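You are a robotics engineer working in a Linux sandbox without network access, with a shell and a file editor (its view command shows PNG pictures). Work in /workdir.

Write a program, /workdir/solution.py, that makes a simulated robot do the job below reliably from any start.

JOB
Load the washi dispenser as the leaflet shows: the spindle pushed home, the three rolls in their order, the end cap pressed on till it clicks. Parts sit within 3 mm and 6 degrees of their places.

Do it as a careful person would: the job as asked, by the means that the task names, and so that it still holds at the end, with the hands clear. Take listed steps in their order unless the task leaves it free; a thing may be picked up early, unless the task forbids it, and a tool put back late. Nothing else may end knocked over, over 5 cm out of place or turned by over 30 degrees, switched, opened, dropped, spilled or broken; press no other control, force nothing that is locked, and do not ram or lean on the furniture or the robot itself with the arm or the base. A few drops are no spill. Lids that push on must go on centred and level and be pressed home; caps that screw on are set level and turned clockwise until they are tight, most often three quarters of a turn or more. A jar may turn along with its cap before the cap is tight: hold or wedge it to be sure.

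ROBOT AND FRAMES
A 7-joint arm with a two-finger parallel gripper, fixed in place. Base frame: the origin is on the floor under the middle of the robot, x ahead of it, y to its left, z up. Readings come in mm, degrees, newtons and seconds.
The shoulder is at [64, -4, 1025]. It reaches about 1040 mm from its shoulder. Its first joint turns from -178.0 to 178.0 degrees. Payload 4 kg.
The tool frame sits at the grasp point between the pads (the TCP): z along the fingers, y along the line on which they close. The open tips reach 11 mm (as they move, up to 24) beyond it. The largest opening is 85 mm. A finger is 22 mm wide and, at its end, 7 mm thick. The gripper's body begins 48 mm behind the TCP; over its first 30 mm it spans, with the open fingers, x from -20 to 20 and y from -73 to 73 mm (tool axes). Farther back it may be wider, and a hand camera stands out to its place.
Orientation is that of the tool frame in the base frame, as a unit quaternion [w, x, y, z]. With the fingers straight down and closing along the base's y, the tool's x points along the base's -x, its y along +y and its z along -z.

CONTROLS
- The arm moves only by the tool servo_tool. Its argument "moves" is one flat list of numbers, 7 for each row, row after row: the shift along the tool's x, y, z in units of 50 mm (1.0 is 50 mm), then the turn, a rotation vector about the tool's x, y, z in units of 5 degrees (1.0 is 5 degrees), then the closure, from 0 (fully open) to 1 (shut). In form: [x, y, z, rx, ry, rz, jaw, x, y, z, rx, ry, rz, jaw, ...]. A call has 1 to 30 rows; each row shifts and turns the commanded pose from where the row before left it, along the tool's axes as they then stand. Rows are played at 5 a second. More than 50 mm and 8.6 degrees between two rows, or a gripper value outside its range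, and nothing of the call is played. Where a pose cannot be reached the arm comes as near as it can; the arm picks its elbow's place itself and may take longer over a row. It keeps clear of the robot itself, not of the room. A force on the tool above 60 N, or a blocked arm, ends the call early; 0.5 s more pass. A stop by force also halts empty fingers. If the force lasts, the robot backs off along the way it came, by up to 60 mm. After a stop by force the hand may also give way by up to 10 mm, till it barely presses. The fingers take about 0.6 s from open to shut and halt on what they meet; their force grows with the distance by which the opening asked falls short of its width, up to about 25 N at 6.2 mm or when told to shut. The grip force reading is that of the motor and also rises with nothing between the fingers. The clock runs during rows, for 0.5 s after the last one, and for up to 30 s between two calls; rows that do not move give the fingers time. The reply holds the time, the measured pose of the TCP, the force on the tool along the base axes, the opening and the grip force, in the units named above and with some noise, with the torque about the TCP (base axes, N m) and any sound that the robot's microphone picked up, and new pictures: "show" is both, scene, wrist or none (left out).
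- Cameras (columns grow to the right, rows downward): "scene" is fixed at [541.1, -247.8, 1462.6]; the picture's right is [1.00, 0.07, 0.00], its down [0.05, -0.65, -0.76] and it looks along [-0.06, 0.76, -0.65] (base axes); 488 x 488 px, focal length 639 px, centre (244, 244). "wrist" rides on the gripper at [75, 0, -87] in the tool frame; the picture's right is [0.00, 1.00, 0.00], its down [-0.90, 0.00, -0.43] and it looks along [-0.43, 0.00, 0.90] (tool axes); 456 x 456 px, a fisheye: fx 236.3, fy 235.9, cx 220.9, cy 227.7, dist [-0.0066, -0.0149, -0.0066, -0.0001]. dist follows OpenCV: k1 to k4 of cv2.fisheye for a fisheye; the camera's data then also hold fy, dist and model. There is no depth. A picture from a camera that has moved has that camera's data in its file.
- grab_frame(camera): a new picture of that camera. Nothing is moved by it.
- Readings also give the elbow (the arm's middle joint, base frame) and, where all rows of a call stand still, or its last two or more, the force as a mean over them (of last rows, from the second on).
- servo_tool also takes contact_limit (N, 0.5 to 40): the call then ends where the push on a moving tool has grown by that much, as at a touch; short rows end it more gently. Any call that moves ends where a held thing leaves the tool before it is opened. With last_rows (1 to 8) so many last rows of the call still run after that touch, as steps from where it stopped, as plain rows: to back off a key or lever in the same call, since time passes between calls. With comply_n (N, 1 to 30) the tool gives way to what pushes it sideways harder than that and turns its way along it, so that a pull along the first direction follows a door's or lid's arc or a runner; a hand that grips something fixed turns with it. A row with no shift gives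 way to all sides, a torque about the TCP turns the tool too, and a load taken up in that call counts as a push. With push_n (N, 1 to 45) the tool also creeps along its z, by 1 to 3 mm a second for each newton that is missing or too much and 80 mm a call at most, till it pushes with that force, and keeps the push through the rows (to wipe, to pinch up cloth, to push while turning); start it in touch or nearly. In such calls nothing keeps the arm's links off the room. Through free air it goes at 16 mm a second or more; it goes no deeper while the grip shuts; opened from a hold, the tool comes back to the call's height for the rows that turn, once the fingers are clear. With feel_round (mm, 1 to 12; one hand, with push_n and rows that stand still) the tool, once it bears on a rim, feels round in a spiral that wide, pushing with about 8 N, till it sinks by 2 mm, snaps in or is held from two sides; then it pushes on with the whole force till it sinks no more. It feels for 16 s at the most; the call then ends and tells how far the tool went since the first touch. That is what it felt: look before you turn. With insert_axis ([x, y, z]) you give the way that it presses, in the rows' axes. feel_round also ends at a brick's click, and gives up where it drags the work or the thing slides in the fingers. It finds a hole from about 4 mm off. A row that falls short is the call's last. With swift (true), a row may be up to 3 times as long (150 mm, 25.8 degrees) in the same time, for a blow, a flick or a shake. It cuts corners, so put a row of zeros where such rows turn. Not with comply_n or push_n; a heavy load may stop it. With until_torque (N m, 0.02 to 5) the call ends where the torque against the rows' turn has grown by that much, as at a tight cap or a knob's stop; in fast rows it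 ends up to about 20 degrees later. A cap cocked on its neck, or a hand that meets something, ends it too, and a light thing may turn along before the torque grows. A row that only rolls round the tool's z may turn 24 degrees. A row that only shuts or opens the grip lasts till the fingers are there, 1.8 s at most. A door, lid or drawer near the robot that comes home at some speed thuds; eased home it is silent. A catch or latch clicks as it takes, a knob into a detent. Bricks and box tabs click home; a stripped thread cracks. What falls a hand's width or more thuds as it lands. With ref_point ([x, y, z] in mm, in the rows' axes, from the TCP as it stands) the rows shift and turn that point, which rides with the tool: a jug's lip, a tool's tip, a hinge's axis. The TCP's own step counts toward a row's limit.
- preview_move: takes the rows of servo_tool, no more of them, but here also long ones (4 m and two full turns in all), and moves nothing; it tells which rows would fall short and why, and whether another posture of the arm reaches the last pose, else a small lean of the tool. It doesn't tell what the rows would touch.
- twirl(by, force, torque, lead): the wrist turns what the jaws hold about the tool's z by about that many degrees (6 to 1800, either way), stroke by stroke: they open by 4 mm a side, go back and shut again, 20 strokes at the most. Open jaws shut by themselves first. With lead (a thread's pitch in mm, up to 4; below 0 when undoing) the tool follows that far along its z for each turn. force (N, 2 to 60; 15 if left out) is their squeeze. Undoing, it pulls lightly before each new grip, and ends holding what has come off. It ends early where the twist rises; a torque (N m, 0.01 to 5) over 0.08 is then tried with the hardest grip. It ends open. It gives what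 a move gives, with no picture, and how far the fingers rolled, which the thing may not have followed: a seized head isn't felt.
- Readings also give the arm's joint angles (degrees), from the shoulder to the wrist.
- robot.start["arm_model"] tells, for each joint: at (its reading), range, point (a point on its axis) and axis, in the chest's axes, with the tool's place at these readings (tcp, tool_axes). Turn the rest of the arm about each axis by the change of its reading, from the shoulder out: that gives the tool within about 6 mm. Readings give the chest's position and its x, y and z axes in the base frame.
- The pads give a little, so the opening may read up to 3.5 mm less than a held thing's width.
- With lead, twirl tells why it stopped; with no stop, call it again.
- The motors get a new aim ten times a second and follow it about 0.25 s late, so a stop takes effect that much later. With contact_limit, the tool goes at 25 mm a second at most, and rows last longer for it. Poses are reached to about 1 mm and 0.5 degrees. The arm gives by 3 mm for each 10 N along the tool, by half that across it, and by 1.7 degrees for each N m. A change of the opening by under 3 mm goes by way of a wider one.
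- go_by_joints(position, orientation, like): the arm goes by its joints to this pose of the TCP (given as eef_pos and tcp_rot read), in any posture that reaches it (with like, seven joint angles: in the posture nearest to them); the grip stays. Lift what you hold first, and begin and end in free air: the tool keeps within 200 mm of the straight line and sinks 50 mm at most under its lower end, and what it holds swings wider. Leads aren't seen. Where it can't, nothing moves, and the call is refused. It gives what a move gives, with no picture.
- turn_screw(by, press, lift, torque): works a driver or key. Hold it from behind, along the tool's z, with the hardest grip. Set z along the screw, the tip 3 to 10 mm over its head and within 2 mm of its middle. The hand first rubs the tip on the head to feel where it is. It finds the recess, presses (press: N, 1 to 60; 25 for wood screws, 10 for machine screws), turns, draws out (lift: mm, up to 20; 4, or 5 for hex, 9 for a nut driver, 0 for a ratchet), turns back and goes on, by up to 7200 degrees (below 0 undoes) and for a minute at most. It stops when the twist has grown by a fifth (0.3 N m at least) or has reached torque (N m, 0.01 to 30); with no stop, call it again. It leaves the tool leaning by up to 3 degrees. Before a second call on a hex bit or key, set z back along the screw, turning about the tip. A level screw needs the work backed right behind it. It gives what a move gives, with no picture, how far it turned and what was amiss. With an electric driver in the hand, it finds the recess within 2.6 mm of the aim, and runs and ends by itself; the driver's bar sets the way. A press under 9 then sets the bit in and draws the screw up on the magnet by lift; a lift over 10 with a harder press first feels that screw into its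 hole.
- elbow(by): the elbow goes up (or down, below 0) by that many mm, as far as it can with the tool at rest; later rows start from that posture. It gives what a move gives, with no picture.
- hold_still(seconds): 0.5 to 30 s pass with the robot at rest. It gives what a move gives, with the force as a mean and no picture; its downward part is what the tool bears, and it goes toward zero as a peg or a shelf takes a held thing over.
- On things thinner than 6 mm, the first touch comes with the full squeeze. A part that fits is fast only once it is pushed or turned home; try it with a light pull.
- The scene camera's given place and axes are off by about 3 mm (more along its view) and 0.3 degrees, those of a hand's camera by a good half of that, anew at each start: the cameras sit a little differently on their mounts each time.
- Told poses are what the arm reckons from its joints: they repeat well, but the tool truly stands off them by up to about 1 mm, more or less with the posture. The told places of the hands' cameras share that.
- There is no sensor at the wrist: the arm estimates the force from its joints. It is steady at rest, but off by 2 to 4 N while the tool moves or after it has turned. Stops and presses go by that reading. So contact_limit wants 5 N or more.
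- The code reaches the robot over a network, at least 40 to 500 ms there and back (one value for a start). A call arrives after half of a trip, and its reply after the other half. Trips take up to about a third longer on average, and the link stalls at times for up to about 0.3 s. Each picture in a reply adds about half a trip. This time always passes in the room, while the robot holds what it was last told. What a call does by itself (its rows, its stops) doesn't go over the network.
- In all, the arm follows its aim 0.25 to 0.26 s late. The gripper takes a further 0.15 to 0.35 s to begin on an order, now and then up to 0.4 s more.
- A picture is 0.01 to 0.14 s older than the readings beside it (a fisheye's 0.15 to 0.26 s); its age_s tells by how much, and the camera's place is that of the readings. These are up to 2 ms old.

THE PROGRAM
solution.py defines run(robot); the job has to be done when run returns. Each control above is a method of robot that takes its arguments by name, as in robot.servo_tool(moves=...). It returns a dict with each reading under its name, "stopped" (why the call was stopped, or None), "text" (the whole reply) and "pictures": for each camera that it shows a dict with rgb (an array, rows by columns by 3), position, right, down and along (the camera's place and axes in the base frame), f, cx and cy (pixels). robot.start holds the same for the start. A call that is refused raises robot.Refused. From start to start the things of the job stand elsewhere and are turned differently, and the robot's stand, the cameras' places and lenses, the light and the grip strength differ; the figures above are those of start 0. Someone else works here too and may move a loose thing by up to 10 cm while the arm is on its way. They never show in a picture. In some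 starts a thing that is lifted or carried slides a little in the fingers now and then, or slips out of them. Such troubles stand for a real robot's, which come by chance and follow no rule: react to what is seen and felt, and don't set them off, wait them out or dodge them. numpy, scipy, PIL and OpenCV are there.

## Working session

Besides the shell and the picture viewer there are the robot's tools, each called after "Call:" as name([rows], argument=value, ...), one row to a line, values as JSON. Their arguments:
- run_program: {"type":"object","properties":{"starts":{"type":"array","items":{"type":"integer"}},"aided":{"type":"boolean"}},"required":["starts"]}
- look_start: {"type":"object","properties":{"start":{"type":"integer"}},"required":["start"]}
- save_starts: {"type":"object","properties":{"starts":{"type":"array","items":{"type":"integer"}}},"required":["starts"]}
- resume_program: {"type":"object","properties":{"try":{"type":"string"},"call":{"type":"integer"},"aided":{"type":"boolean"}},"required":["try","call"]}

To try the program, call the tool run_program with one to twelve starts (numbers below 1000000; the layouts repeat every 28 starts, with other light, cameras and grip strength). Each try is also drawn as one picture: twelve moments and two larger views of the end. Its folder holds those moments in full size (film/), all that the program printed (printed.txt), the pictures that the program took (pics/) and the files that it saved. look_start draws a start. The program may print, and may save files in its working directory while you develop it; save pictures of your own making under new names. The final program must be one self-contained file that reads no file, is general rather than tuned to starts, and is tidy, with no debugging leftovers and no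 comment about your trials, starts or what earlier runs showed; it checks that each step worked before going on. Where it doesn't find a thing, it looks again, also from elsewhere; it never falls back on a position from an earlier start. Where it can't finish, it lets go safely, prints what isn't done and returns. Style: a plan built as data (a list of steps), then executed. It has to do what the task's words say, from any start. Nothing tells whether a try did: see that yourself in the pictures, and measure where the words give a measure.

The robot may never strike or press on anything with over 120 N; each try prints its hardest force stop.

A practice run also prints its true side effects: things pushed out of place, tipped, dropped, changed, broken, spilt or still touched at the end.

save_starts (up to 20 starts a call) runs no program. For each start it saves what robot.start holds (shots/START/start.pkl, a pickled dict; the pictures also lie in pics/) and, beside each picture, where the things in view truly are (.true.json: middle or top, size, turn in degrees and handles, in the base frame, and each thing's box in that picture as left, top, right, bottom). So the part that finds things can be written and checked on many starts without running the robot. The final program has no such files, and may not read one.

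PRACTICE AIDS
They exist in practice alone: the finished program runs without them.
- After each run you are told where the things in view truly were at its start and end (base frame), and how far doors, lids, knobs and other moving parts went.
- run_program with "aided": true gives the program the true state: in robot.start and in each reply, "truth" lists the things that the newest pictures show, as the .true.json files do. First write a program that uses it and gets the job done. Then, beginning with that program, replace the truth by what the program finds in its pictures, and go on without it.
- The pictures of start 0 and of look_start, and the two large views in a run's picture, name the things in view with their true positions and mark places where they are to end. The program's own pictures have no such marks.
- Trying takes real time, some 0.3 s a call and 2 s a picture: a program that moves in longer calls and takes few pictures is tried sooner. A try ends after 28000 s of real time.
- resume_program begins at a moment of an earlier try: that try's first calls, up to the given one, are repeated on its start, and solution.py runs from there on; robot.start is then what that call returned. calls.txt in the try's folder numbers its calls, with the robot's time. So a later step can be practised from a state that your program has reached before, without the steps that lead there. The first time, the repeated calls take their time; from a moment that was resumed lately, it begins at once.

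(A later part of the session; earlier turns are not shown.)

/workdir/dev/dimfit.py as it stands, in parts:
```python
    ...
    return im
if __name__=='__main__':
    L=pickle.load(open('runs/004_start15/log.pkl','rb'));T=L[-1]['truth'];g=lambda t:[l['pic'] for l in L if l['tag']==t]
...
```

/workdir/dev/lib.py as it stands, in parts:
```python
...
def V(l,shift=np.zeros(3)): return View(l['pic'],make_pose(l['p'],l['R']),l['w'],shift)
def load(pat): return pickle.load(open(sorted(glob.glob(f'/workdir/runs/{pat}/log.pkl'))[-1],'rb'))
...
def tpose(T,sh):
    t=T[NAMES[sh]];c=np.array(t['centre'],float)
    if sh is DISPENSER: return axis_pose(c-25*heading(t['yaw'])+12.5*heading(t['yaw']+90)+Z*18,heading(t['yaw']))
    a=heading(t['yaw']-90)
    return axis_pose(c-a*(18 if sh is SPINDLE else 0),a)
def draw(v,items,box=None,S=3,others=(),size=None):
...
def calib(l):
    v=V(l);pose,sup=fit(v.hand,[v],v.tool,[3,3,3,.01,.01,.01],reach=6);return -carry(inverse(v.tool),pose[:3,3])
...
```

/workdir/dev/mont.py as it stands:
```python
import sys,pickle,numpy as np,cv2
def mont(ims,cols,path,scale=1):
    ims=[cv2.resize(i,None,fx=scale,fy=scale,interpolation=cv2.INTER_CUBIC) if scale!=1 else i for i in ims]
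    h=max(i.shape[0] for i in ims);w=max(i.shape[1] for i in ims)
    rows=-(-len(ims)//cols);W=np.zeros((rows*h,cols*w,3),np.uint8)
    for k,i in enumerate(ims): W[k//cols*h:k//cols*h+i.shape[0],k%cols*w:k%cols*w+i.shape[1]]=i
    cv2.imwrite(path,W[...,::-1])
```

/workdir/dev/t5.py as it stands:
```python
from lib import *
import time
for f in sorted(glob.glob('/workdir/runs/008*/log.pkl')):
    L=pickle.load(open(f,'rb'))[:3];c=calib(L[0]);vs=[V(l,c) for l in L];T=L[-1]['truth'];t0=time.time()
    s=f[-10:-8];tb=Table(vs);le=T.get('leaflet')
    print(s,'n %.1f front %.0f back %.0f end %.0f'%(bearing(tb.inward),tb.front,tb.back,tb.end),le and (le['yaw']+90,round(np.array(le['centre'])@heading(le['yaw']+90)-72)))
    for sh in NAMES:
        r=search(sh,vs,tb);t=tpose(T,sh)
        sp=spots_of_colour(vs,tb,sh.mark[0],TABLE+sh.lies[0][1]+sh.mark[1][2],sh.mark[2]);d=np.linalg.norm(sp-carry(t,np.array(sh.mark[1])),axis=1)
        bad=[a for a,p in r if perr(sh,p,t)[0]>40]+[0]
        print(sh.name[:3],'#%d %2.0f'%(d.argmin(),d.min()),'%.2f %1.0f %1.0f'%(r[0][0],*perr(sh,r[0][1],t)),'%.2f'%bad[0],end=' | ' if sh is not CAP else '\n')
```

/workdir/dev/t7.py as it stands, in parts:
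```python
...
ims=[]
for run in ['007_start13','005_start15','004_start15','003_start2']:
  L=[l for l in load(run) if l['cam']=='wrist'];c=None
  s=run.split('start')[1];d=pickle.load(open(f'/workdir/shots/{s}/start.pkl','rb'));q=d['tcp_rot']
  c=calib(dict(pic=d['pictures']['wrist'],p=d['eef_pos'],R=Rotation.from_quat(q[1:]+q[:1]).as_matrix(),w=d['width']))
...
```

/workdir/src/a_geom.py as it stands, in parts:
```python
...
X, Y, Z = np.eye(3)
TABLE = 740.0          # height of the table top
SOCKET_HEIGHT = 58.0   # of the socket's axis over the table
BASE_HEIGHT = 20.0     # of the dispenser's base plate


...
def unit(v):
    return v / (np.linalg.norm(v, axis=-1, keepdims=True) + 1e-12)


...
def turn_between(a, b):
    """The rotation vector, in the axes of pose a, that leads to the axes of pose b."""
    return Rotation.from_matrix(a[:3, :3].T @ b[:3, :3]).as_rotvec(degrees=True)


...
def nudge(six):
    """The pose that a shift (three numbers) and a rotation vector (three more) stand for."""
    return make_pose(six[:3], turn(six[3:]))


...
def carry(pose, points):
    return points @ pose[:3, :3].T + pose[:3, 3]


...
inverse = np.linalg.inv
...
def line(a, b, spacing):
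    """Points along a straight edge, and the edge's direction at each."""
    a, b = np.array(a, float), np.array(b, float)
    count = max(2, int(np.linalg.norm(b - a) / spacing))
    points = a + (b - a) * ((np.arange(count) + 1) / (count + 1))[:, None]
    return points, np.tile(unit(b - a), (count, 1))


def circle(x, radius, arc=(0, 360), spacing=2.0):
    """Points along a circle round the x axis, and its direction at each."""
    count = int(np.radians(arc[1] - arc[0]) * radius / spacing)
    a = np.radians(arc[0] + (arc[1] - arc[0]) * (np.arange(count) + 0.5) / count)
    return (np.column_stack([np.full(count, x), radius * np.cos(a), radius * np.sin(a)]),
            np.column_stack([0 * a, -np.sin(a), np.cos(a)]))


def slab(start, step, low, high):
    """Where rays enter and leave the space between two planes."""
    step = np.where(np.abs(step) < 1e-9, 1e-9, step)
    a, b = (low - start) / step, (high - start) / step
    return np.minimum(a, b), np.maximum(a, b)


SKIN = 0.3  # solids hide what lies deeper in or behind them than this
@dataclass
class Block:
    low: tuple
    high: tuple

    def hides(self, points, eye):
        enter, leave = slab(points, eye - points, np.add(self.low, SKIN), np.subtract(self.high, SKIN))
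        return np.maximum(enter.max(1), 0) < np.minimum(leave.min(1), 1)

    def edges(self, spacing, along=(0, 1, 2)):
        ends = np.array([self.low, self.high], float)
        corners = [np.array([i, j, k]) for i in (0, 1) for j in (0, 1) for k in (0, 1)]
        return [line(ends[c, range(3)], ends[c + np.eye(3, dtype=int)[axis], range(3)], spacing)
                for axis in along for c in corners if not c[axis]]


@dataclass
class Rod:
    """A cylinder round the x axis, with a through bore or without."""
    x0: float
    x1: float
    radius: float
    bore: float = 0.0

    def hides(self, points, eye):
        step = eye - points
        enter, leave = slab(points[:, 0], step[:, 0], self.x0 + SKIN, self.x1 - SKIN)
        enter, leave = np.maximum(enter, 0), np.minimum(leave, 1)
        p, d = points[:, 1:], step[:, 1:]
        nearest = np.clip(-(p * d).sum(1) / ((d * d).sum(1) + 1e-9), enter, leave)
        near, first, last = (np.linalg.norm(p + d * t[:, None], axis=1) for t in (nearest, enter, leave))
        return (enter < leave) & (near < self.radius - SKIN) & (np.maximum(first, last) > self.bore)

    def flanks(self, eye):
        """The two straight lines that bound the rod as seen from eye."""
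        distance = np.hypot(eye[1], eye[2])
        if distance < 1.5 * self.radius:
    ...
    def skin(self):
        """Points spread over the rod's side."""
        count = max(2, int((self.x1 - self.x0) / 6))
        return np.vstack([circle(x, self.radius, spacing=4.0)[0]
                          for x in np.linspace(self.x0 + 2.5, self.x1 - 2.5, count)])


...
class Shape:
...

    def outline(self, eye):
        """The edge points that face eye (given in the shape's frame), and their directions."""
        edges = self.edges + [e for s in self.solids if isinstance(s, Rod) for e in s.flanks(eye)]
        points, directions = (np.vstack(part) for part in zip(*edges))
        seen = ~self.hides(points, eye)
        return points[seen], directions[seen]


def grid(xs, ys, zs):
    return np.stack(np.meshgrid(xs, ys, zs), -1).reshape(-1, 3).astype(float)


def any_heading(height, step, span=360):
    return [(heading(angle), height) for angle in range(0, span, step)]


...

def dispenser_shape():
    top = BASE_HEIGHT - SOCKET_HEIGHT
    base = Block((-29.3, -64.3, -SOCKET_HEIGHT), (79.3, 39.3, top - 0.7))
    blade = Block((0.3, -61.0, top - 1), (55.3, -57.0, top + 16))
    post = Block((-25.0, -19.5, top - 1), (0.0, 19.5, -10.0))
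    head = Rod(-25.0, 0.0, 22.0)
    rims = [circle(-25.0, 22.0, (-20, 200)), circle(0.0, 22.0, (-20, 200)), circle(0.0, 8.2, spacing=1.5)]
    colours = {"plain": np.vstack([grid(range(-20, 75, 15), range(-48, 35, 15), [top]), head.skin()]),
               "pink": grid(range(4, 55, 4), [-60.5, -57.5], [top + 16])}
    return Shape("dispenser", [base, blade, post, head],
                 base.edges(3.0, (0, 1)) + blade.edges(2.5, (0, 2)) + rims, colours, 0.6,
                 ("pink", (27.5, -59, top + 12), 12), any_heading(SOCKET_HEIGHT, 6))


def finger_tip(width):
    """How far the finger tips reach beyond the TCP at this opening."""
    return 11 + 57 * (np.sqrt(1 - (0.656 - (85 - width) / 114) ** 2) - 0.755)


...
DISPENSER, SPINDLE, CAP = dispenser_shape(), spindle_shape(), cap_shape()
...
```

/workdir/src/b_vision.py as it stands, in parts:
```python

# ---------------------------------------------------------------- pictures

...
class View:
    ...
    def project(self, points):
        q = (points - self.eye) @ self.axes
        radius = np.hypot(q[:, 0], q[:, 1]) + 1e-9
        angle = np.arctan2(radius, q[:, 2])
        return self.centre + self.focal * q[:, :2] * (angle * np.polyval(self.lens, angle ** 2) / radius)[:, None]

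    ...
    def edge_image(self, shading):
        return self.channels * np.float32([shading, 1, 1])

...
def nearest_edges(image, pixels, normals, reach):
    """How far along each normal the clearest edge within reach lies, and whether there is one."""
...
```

View /workdir/v/a.png

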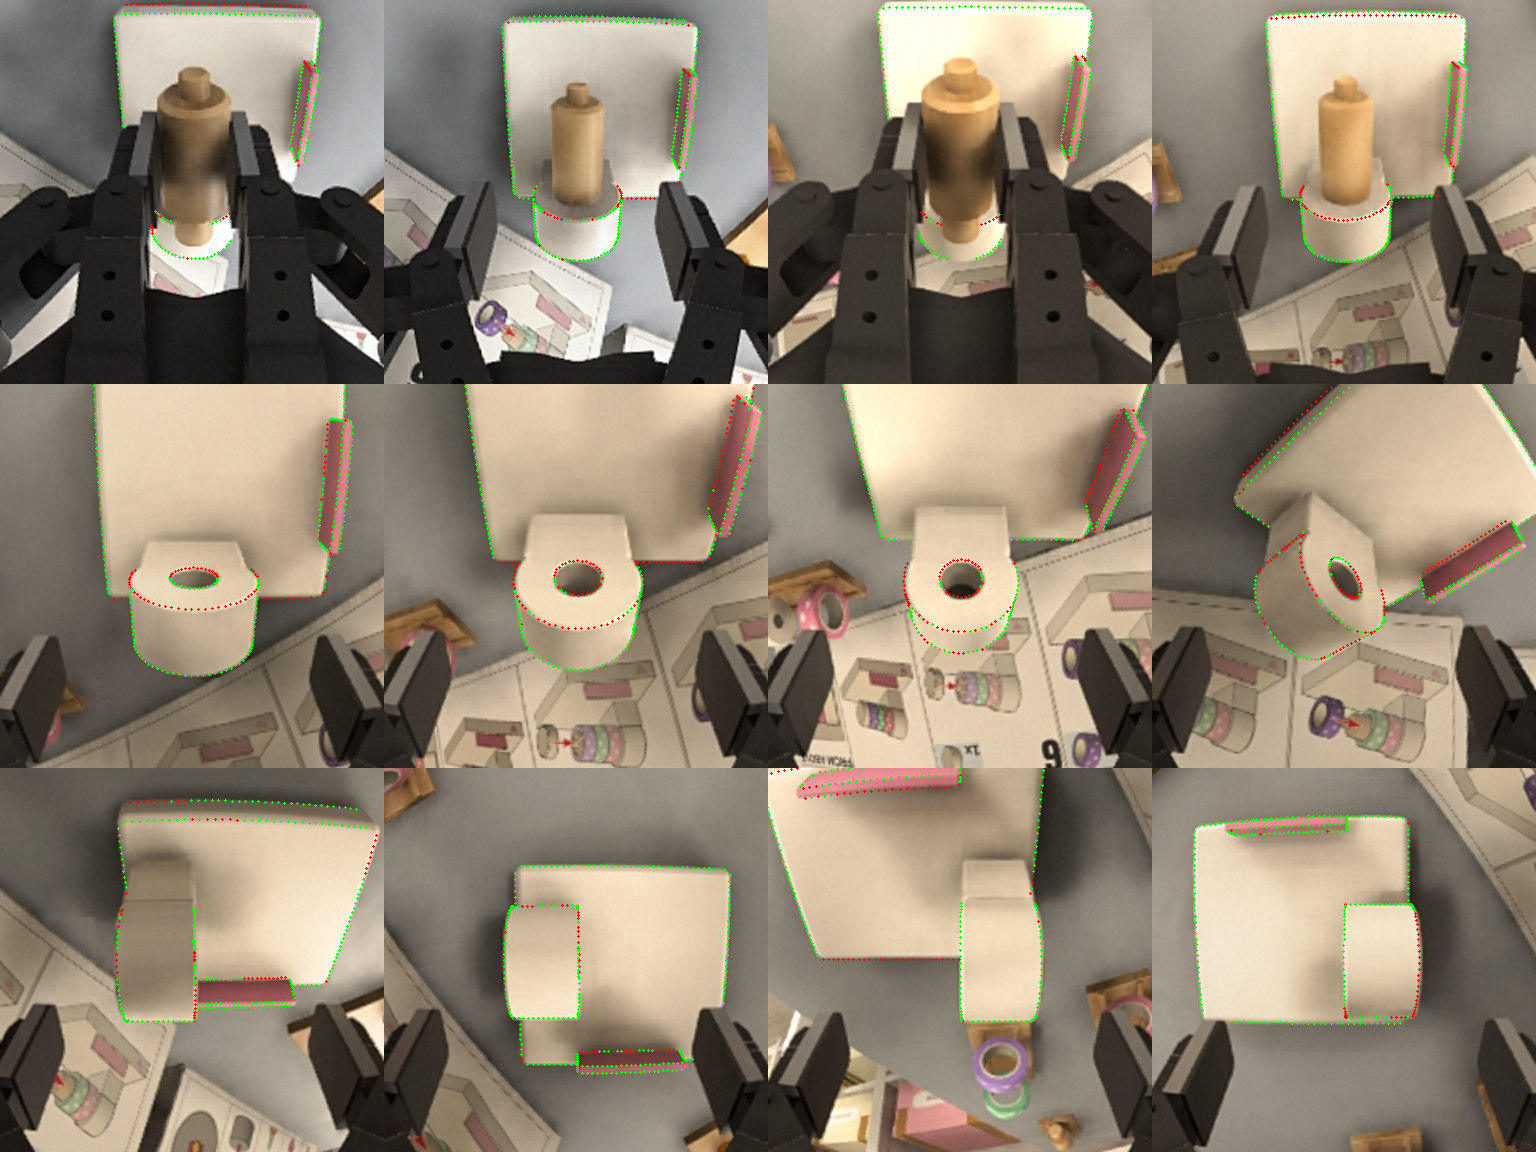

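```bash
cd /workdir; python - <<'E'
import pickle,numpy as np
for s in range(0,28,3):
    d=pickle.load(open(f'/workdir/shots/{s}/start.pkl','rb'));m=d['arm_model']
    if s==0: print(str(m)[:700], [k for k in d])
    J=m['joints'] if 'joints' in m else None
    from scipy.spatial.transform import Rotation as R
    q=d['tcp_rot'];Rm=R.from_quat(q[1:]+q[:1]).as_matrix();p=d['pictures']['wrist']
    print(s,d['chest position'],J[1]['point'],d['eef_pos'],d['width'],(Rm.T@(np.array(p['position'])-d['eef_pos'])).round(1),(Rm.T@p['along']).round(2),p['f'],d['joint angles'][6])
E
python - <<'E'
s=open('/workdir/src/a_geom.py').read()
s=s.replace('''class Block:
    low: tuple
    high: tuple
''','''class Block:
    low: tuple
    high: tuple
    rounding: float = 0.0  # radius of its edges

    def distance(self, points):
        return np.linalg.norm(points - np.clip(points, self.low, self.high), axis=1)

    def flanks(self, eye):
        """The lines on the level, rounded edges that bound the block as seen from eye."""
        lines, core = [], np.array([self.low, self.high]) + self.rounding * np.array([[1], [-1]])
        for along, across in ((0, 1), (1, 0)) if self.rounding else ():
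            for side, storey in ((0, 0), (0, 1), (1, 0), (1, 1)):
                ends = core.copy()
                ends[:, across], ends[:, 2] = core[side, across], core[storey, 2]
                normal = unit(np.cross(eye - ends[0], np.eye(3)[along]))
                normal *= np.sign(normal[2] * (storey - 0.5))
                if normal[across] * (side - 0.5) > 0:
                    lines.append(line(*(ends + self.rounding * normal), 2.5))
        return lines
''')
s=s.replace('''        enter, leave = slab(points, eye - points, np.add(self.low, SKIN), np.subtract(self.high, SKIN))''','''        skin = SKIN + 0.3 * self.rounding
        enter, leave = slab(points, eye - points, np.add(self.low, skin), np.subtract(self.high, skin))''')
s=s.replace("[e for s in self.solids if isinstance(s, Rod) for e in s.flanks(eye)]","[flank for solid in self.solids for flank in solid.flanks(eye)]")
s=s.replace('''    bore: float = 0.0

''','''    bore: float = 0.0

    def distance(self, points):
        return np.hypot(points[:, 0] - np.clip(points[:, 0], self.x0, self.x1),
                        np.maximum(np.hypot(points[:, 1], points[:, 2]) - self.radius, 0))

''')
s=s.replace('''    def outline(self, eye):''','''    def distance(self, points):
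        return min(solid.distance(points).min() for solid in self.solids)

    def outline(self, eye):''')
open('/workdir/src/a_geom.py','w').write(s)
E
cat > dev/dfit.py <<'E'
from lib import *
from scipy.optimize import least_squares
N=['bx0','bx1','by0','by1','top','bot','rnd','lx0','lx1','ly0','ly1','lt','back','hr','sock','pw']
P0=np.array([-30,80,-65,40,-38,-58,3,0,55,-61,-57,-22,-25,22,8.6,19.5])
def mk(P):
    bx0,bx1,by0,by1,top,bot,rnd,lx0,lx1,ly0,ly1,lt,back,hr,sock,pw=P
    base=Block((bx0,by0,bot),(bx1,by1,top),rnd);blade=Block((lx0,ly0,top),(lx1,ly1,lt));post=Block((back,-pw,top-1),(0,pw,-10));head=Rod(back,0,hr)
    return Shape('d',[base,blade,post,head],blade.edges(2.5,(0,2))+[circle(back,hr,(-20,200)),circle(0,hr,(-20,200)),circle(0,sock,spacing=1.5)])
def alledges(P,eye):
    import lib
    sh=mk(P);E=sh.edges+[f for s in sh.solids for f in s.flanks(eye)]
    return sh,E
def refine(groups,P0=P0,iters=4):
    # groups: list of (views, pose, others)
    P=P0.copy()
    for it in range(iters):
        sh=mk(P);A=np.zeros((len(P),len(P)));b=np.zeros(len(P));sups=[]
        for g in groups:
            vs,T,oth=g;pose,sup=fit(sh,vs,T,[3,3,3,.01,.01,3],oth,reach=4);sups.append([*carry(inverse(T),pose[:3,3]),sup])
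            JJ=[];RR=[];n=len(vs)
            for k,v in enumerate(vs):
                pts,px,nr,_=v.outline(sh,pose,oth)
                if len(pts)<10: continue
                off,ok=nearest_edges(v.edge_image(.6),px,nr,2.0);eye=carry(inverse(pose),v.eye)
                J=np.zeros((len(pts),len(P)+4+3*n))
                for j in range(len(P)):
                    Q=P.copy();Q[j]+=.02;_,E=alledges(Q,eye);q=np.vstack([e[0] for e in E])
                    D=np.linalg.norm(pts[:,None]-q[None],axis=2);i=D.argmin(1)
                    J[:,j]=((v.project(carry(pose,q[i]))-px)*nr).sum(1)/.02*(D.min(1)<.08)
                for j,e in enumerate(np.eye(6)[[0,1,2,5]]): J[:,len(P)+j]=((v.project(carry(pose@nudge(.01*e),pts))-px)*nr).sum(1)/.01
                J[:,len(P)+4+3*k:len(P)+7+3*k]=J[:,len(P):len(P)+3]
                JJ.append(J[ok]);RR.append(off[ok])
            J=np.vstack(JJ);R=np.concatenate(RR);w=1/(1+(R/.7)**2)/6
            H=(J.T*w)@J+np.diag([0]*len(P)+[.01,.01,1,.01]+[1/.3**2]*3*n);gr=(J.T*w)@R;m=len(P)
            gr[m+2]-=sups[-1][2]
            K=np.linalg.solve(H[m:,m:],H[m:,:m]).T;A+=H[:m,:m]-K@H[m:,:m];b+=gr[:m]-K@gr[m:]
        P=P+np.linalg.solve(A+np.eye(len(P)),b-(P-P0));sups=np.array(sups)
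        print(' '.join('%s %.1f'%x for x in zip(N,P)),sups.mean(0),sups.std(0))
    return P
if __name__=='__main__':
  G=[]
  for run in ['004_start15','003_start2']:
    L=[l for l in load(run) if l['cam']=='wrist' and l['tag'].startswith('disp')]
    s=run.split('start')[1];d=pickle.load(open(f'/workdir/shots/{s}/start.pkl','rb'));q=d['tcp_rot']
    c=calib(dict(pic=d['pictures']['wrist'],p=d['eef_pos'],R=Rotation.from_quat(q[1:]+q[:1]).as_matrix(),w=d['width']))
    G.append(([V(l,c) for l in L],tpose(L[0]['truth'],DISPENSER),[]))
  P=refine(G);sh=mk(P);ims=[]
  for vs,T,_ in G:
    for v in vs:
        p,sup=fit(sh,[v],T,[3,3,3,.01,.01,3],reach=5);print(carry(inverse(T),v.eye).round(),np.array([*carry(inverse(T),p[:3,3]),turn_between(T,p)[2],sup]));ims.append(draw(v,[(sh,p)],S=1.6,size=120))
  mont(ims[:8],4,'v/a.png')
E
python dev/dfit.py
```

```text
{'at': [43.02, 22.08, -6.65, 83.9, 2.59, 74.14, 130.16], 'range': [[-175.0, 175.0], [-126.0, 126.0], [-175.0, 175.0], [2.0, 145.0], [-175.0, 175.0], [-117.0, 117.0], [-175.0, 175.0]], 'point': [[60.0, 0.0, -128.4], [63.7, -3.9, 0.0], [125.8, 45.4, 195.0], [178.8, 103.5, 390.2], [303.2, 261.0, 333.6], [368.7, 339.0, 304.7], [368.7, 339.2, 137.3]], 'axis': [[0.0, 0.0, 1.0], [-0.6822, 0.7311, 0.0], [-0.2748, -0.2564, -0.9267], [-0.7561, 0.6531, 0.0435], [-0.6199, -0.7358, 0.2728], [-0.7648, 0.6443, 0.0], [-0.0004, -0.0004, 1.0]], 'slides': [False, False, False, False, False, False, False], 'tcp': [368.7, 339.3, -4.8], 'tool_axes': [[-1.0, -0.0008, -0.0004], [-0.0008, 1.0, 0.0004], [0.0004, 0.00 ['stopped', 'text', 'time_s', 'eef_pos', 'tcp_rot', 'force', 'wrist_torque', 'width', 'finger_force', 'joint angles', 'elbow', 'chest position', 'chest axes', 'pictures', 'arm_model']
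bx0 -30.1 bx1 80.6 by0 -65.4 by1 40.3 top -38.3 bot -57.3 rnd 4.0 lx0 0.4 lx1 55.6 ly0 -61.1 ly1 -57.4 lt -22.6 back -25.0 hr 22.0 sock 8.3 pw 19.5 [-1.43  0.19 -0.39  0.64] [0.22 0.24 0.58 0.02]
bx0 -30.0 bx1 80.8 by0 -65.4 by1 40.2 top -38.5 bot -57.0 rnd 3.8 lx0 0.6 lx1 55.9 ly0 -61.2 ly1 -57.5 lt -22.8 back -24.9 hr 22.0 sock 8.2 pw 19.5 [-1.63  0.34 -0.22  0.72] [0.25 0.22 0.55 0.  ]
bx0 -30.0 bx1 81.0 by0 -65.5 by1 40.3 top -38.5 bot -57.1 rnd 4.3 lx0 0.7 lx1 56.1 ly0 -61.2 ly1 -57.6 lt -22.8 back -24.8 hr 22.0 sock 8.1 pw 19.5 [-1.74  0.4  -0.21  0.74] [0.26 0.21 0.56 0.  ]
bx0 -29.9 bx1 81.0 by0 -65.5 by1 40.3 top -38.5 bot -57.1 rnd 4.3 lx0 0.8 lx1 56.2 ly0 -61.3 ly1 -57.6 lt -22.8 back -24.8 hr 22.1 sock 8.0 pw 19.5 [-1.8   0.43 -0.2   0.75] [0.28 0.21 0.54 0.01]
[ 54.   4. 118.] [-1.67  0.87  0.53  0.34  0.98]
[91.  3. 91.] [-1.94  0.89  0.48  0.23  0.93]
[125.   2.  71.] [-2.48  0.35  0.6   0.23  0.88]
[65. 75. 94.] [-2.19  0.6   0.28  0.28  0.89]
[ -6. 104.  94.] [-2.84  1.    0.32  0.26  0.92]
[ -5.  31. 146.] [-2.5   1.14  0.58  0.31  0.91]
[ -5. -98.  95.] [-1.68  0.83  0.4   0.21  0.88]
[ -6. -26. 145.] [-1.34 -0.13 -0.28  0.06  0.85]
[-106.    3.   95.] [-1.53  0.16 -0.11 -0.16  0.93]
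[-35.   2. 145.] [-2.78  0.12  0.55  0.34  0.88]
[ 25.  62. 149.] [-1.88  0.31 -0.96 -0.05  0.78]
[-48. -12. 149.] [-1.26 -0.26 -0.75 -0.34  0.91]
[ 25. -87. 149.] [-1.72 -0.24 -0.06 -0.01  0.77]
[ 99. -13. 148.] [-1.17  0.65 -0.19 -0.13  0.87]Traceback (most recent call last):
  File "<stdin>", line 8, in <module>
TypeError: 'NoneType' object is not subscriptable
```

```bash
cd /workdir; python - <<'E'
import pickle,numpy as np
from scipy.spatial.transform import Rotation as R
for s in range(0,28,4):
    d=pickle.load(open(f'/workdir/shots/{s}/start.pkl','rb'));m=d['arm_model']
    q=d['tcp_rot'];Rm=R.from_quat(q[1:]+q[:1]).as_matrix();p=d['pictures']['wrist']
    print(s,d['chest position'],m['point'][1],d['eef_pos'],d['width'],(Rm.T@(np.array(p['position'])-d['eef_pos'])).round(1),(Rm.T@p['along']).round(2),p['f'],d['joint angles'][6])
s=open('/workdir/src/a_geom.py').read()
a=s.index('def dispenser_shape');b=s.index('def finger_tip')
s=s[:a]+'''def dispenser_shape():
    top = -38.4
    base = Block((-30.0, -65.4, -57.2), (81.0, 40.3, top), rounding=4.0)
    blade = Block((0.8, -61.2, top), (56.1, -57.6, -22.8))
    post = Block((-24.8, -19.5, top - 1), (0.0, 19.5, -10.0))
    head = Rod(-24.8, 0.0, 22.0)
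    rims = [circle(-24.8, 22.0, (-20, 200)), circle(0.0, 22.0, (-20, 200)), circle(0.0, 8.1, spacing=1.5)]
    colours = {"plain": np.vstack([grid(range(-20, 75, 15), range(-48, 35, 15), [top]), head.skin()]),
               "pink": grid(range(4, 55, 4), [-60.5, -58.3], [-22.8])}
    return Shape("dispenser", [base, blade, post, head], blade.edges(2.5, (0, 2)) + rims, colours, 0.6,
                 ("pink", (28.5, -59.4, -26), 12), any_heading(58, 6))


'''+s[b:]
s=s.replace('''SOCKET_HEIGHT = 58.0   # of the socket's axis over the table
BASE_HEIGHT = 20.0     # of the dispenser's base plate
''','').replace("TABLE = 740.0          # height","TABLE = 740.0  # height")
open('/workdir/src/a_geom.py','w').write(s)
E
sed -i 's/c-25\*heading/c-25.7*heading/' dev/lib.py; python dev/t5.py | cut -c1-28 | grep dis | tr '\n' ' '; cat runs/007_start13/printed.txt | head -12 | cut -c1-260; head -12 runs/007_start13/calls.txt | cut -c1-200
```

```text
0 [0.0, 0.0, 1024.8] [63.7, -3.9, 0.0] [368.7, 339.4, 1019.9] 85.2 [ 75.4  -0.3 -87.9] [-0.43  0.    0.9 ] 236.3 130.2
4 [0.0, 0.0, 1024.9] [65.1, -1.6, 0.0] [161.0, 430.8, 1063.6] 85.0 [ 74.8  -0.3 -87.9] [-0.43 -0.    0.9 ] 236.3 101.8
8 [0.1, -0.1, 1024.9] [64.1, -3.5, 0.0] [355.1, 328.8, 1075.2] 85.2 [ 75.7  -0.3 -88. ] [-0.43  0.    0.9 ] 236.3 132.6
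12 [0.1, -0.0, 1025.0] [59.5, -5.4, 0.0] [484.7, 169.9, 991.3] 85.3 [ 74.7  -0.4 -87.9] [-0.43  0.    0.9 ] 236.3 140.5
16 [0.0, -0.0, 1024.7] [59.9, -5.4, 0.0] [424.1, 177.5, 1044.6] 85.2 [ 74.5   0.  -87.8] [-0.43  0.    0.9 ] 236.3 143.7
20 [-0.1, -0.2, 1024.7] [63.5, -4.1, 0.0] [388.5, 341.8, 1010.9] 85.1 [ 75.5  -0.3 -88.1] [-0.43  0.    0.9 ] 236.3 131.1
24 [-0.1, 0.0, 1024.9] [60.1, -5.4, 0.0] [465.8, 209.2, 1038.5] 85.3 [ 75.2  -0.9 -87.9] [-0.43 -0.    0.9 ] 236.3 138.2
dis #1  6 0.59 3 1 0.00 | sp dis #1  4 0.52 3 0 0.00 | sp dis #1  1 0.56 1 0 0.00 | sp dis #1  5 0.48 2 0 0.28 | sp dis #2  9 0.47 1 0 0.00 | sp dis #1  5 0.44 1 1 0.00 | sp dis #2  4 0.53 3 1 0.00 | sp dis #1  7 0.54 2 0 0.00 | sp dis #3  4 0.51 1 0 0.30 | sp dis #2  5 0.46 1 0 0.00 | sp dis #1  4 0.55 4 0 0.00 | sp dis #1  5 0.47 2 1 0.00 | sp front t 24.4 rel [53.15  0.33 16.5 ] cmd [53.  0. 15.] F [ 2.06 -1.4   1.76] w 23.4 False {}
truth [43.51  0.86  0.  ]
pushed t 27.7 rel [28.29  0.09 16.1 ] cmd [28.29  0.09 16.1 ] F [ 1.35 -1.14 -1.9 ] w 23.4 True {}
still t 29.1 rel [28.29  0.09 16.1 ] cmd [28.29  0.09 16.1 ] F [ 1.08 -0.97 -2.06] w 23.4 False {}
{'name': 'wooden spindle', 'centre': [411.0, 437.0, 798.0], 'size': [24.0, 24.0, 76.0], 'yaw': -11.0, 'tilt': 90, 'foot_top_z': [785.0, 811.0]} {'name': 'washi dispenser', 'centre': [398.0, 432.0, 780.0], 'size': [110.0, 105.0, 80.0], 'yaw': -97.0, 'tilt': 0, 
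{'name': 'wooden spindle', 'centre': [411.0, 437.0, 797.0], 'size': [24.0, 24.0, 76.0], 'yaw': 8.0, 'tilt': 92, 'foot_top_z': [783.0, 811.0]} {'name': 'washi dispenser', 'centre': [398.0, 432.0, 780.0], 'size': [110.0, 105.0, 80.0], 'yaw': -97.0, 'tilt': 0, 'f
front t 53.5 rel [74.85 -0.03 12.9 ] cmd [75.  0. 12.] F [ 1.61 -4.11  0.93] w 37.4 False {}
truth [68.81 -0.07  0.  ]
pushed t 59.2 rel [14.33 -0.31 12.8 ] cmd [14.33 -0.31 12.8 ] F [ 1.46 -0.42 -0.5 ] w 37.4 True {}
still t 60.6 rel [14.42 -0.2  13.5 ] cmd [14.33 -0.31 12.8 ] F [ 0.18 -0.28 -0.58] w 37.4 False {}
{'name': 'pink washi roll', 'centre': [412.0, 447.0, 799.0], 'size': [38.0, 38.0, 15.0], 'yaw': 156.0, 'tilt': 91, 'foot_top_z': [779.0, 819.0]} {'name': 'washi dispenser', 'centre': [398.0, 432.0, 780.0], 'size': [110.0, 105.0, 80.0], 'yaw': -97.0, 'tilt': 0,
{'name': 'pink washi roll', 'centre': [412.0, 447.0, 797.0], 'size': [38.0, 38.0, 15.0], 'yaw': 152.0, 'tilt': 91, 'foot_top_z': [777.0, 816.0]} {'name': 'washi dispenser', 'centre': [398.0, 432.0, 780.0], 'size': [110.0, 105.0, 80.0], 'yaw': -97.0, 'tilt': 0,
1 3.9 s servo_tool
2 8.0 s servo_tool
3 9.8 s servo_tool
4 10.1 s grab_frame
5 12.6 s servo_tool
6 15.0 s servo_tool
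7 15.3 s grab_frame
8 16.9 s servo_tool
9 17.2 s grab_frame
10 20.6 s servo_tool
11 22.0 s servo_tool
12 22.3 s grab_frame
```

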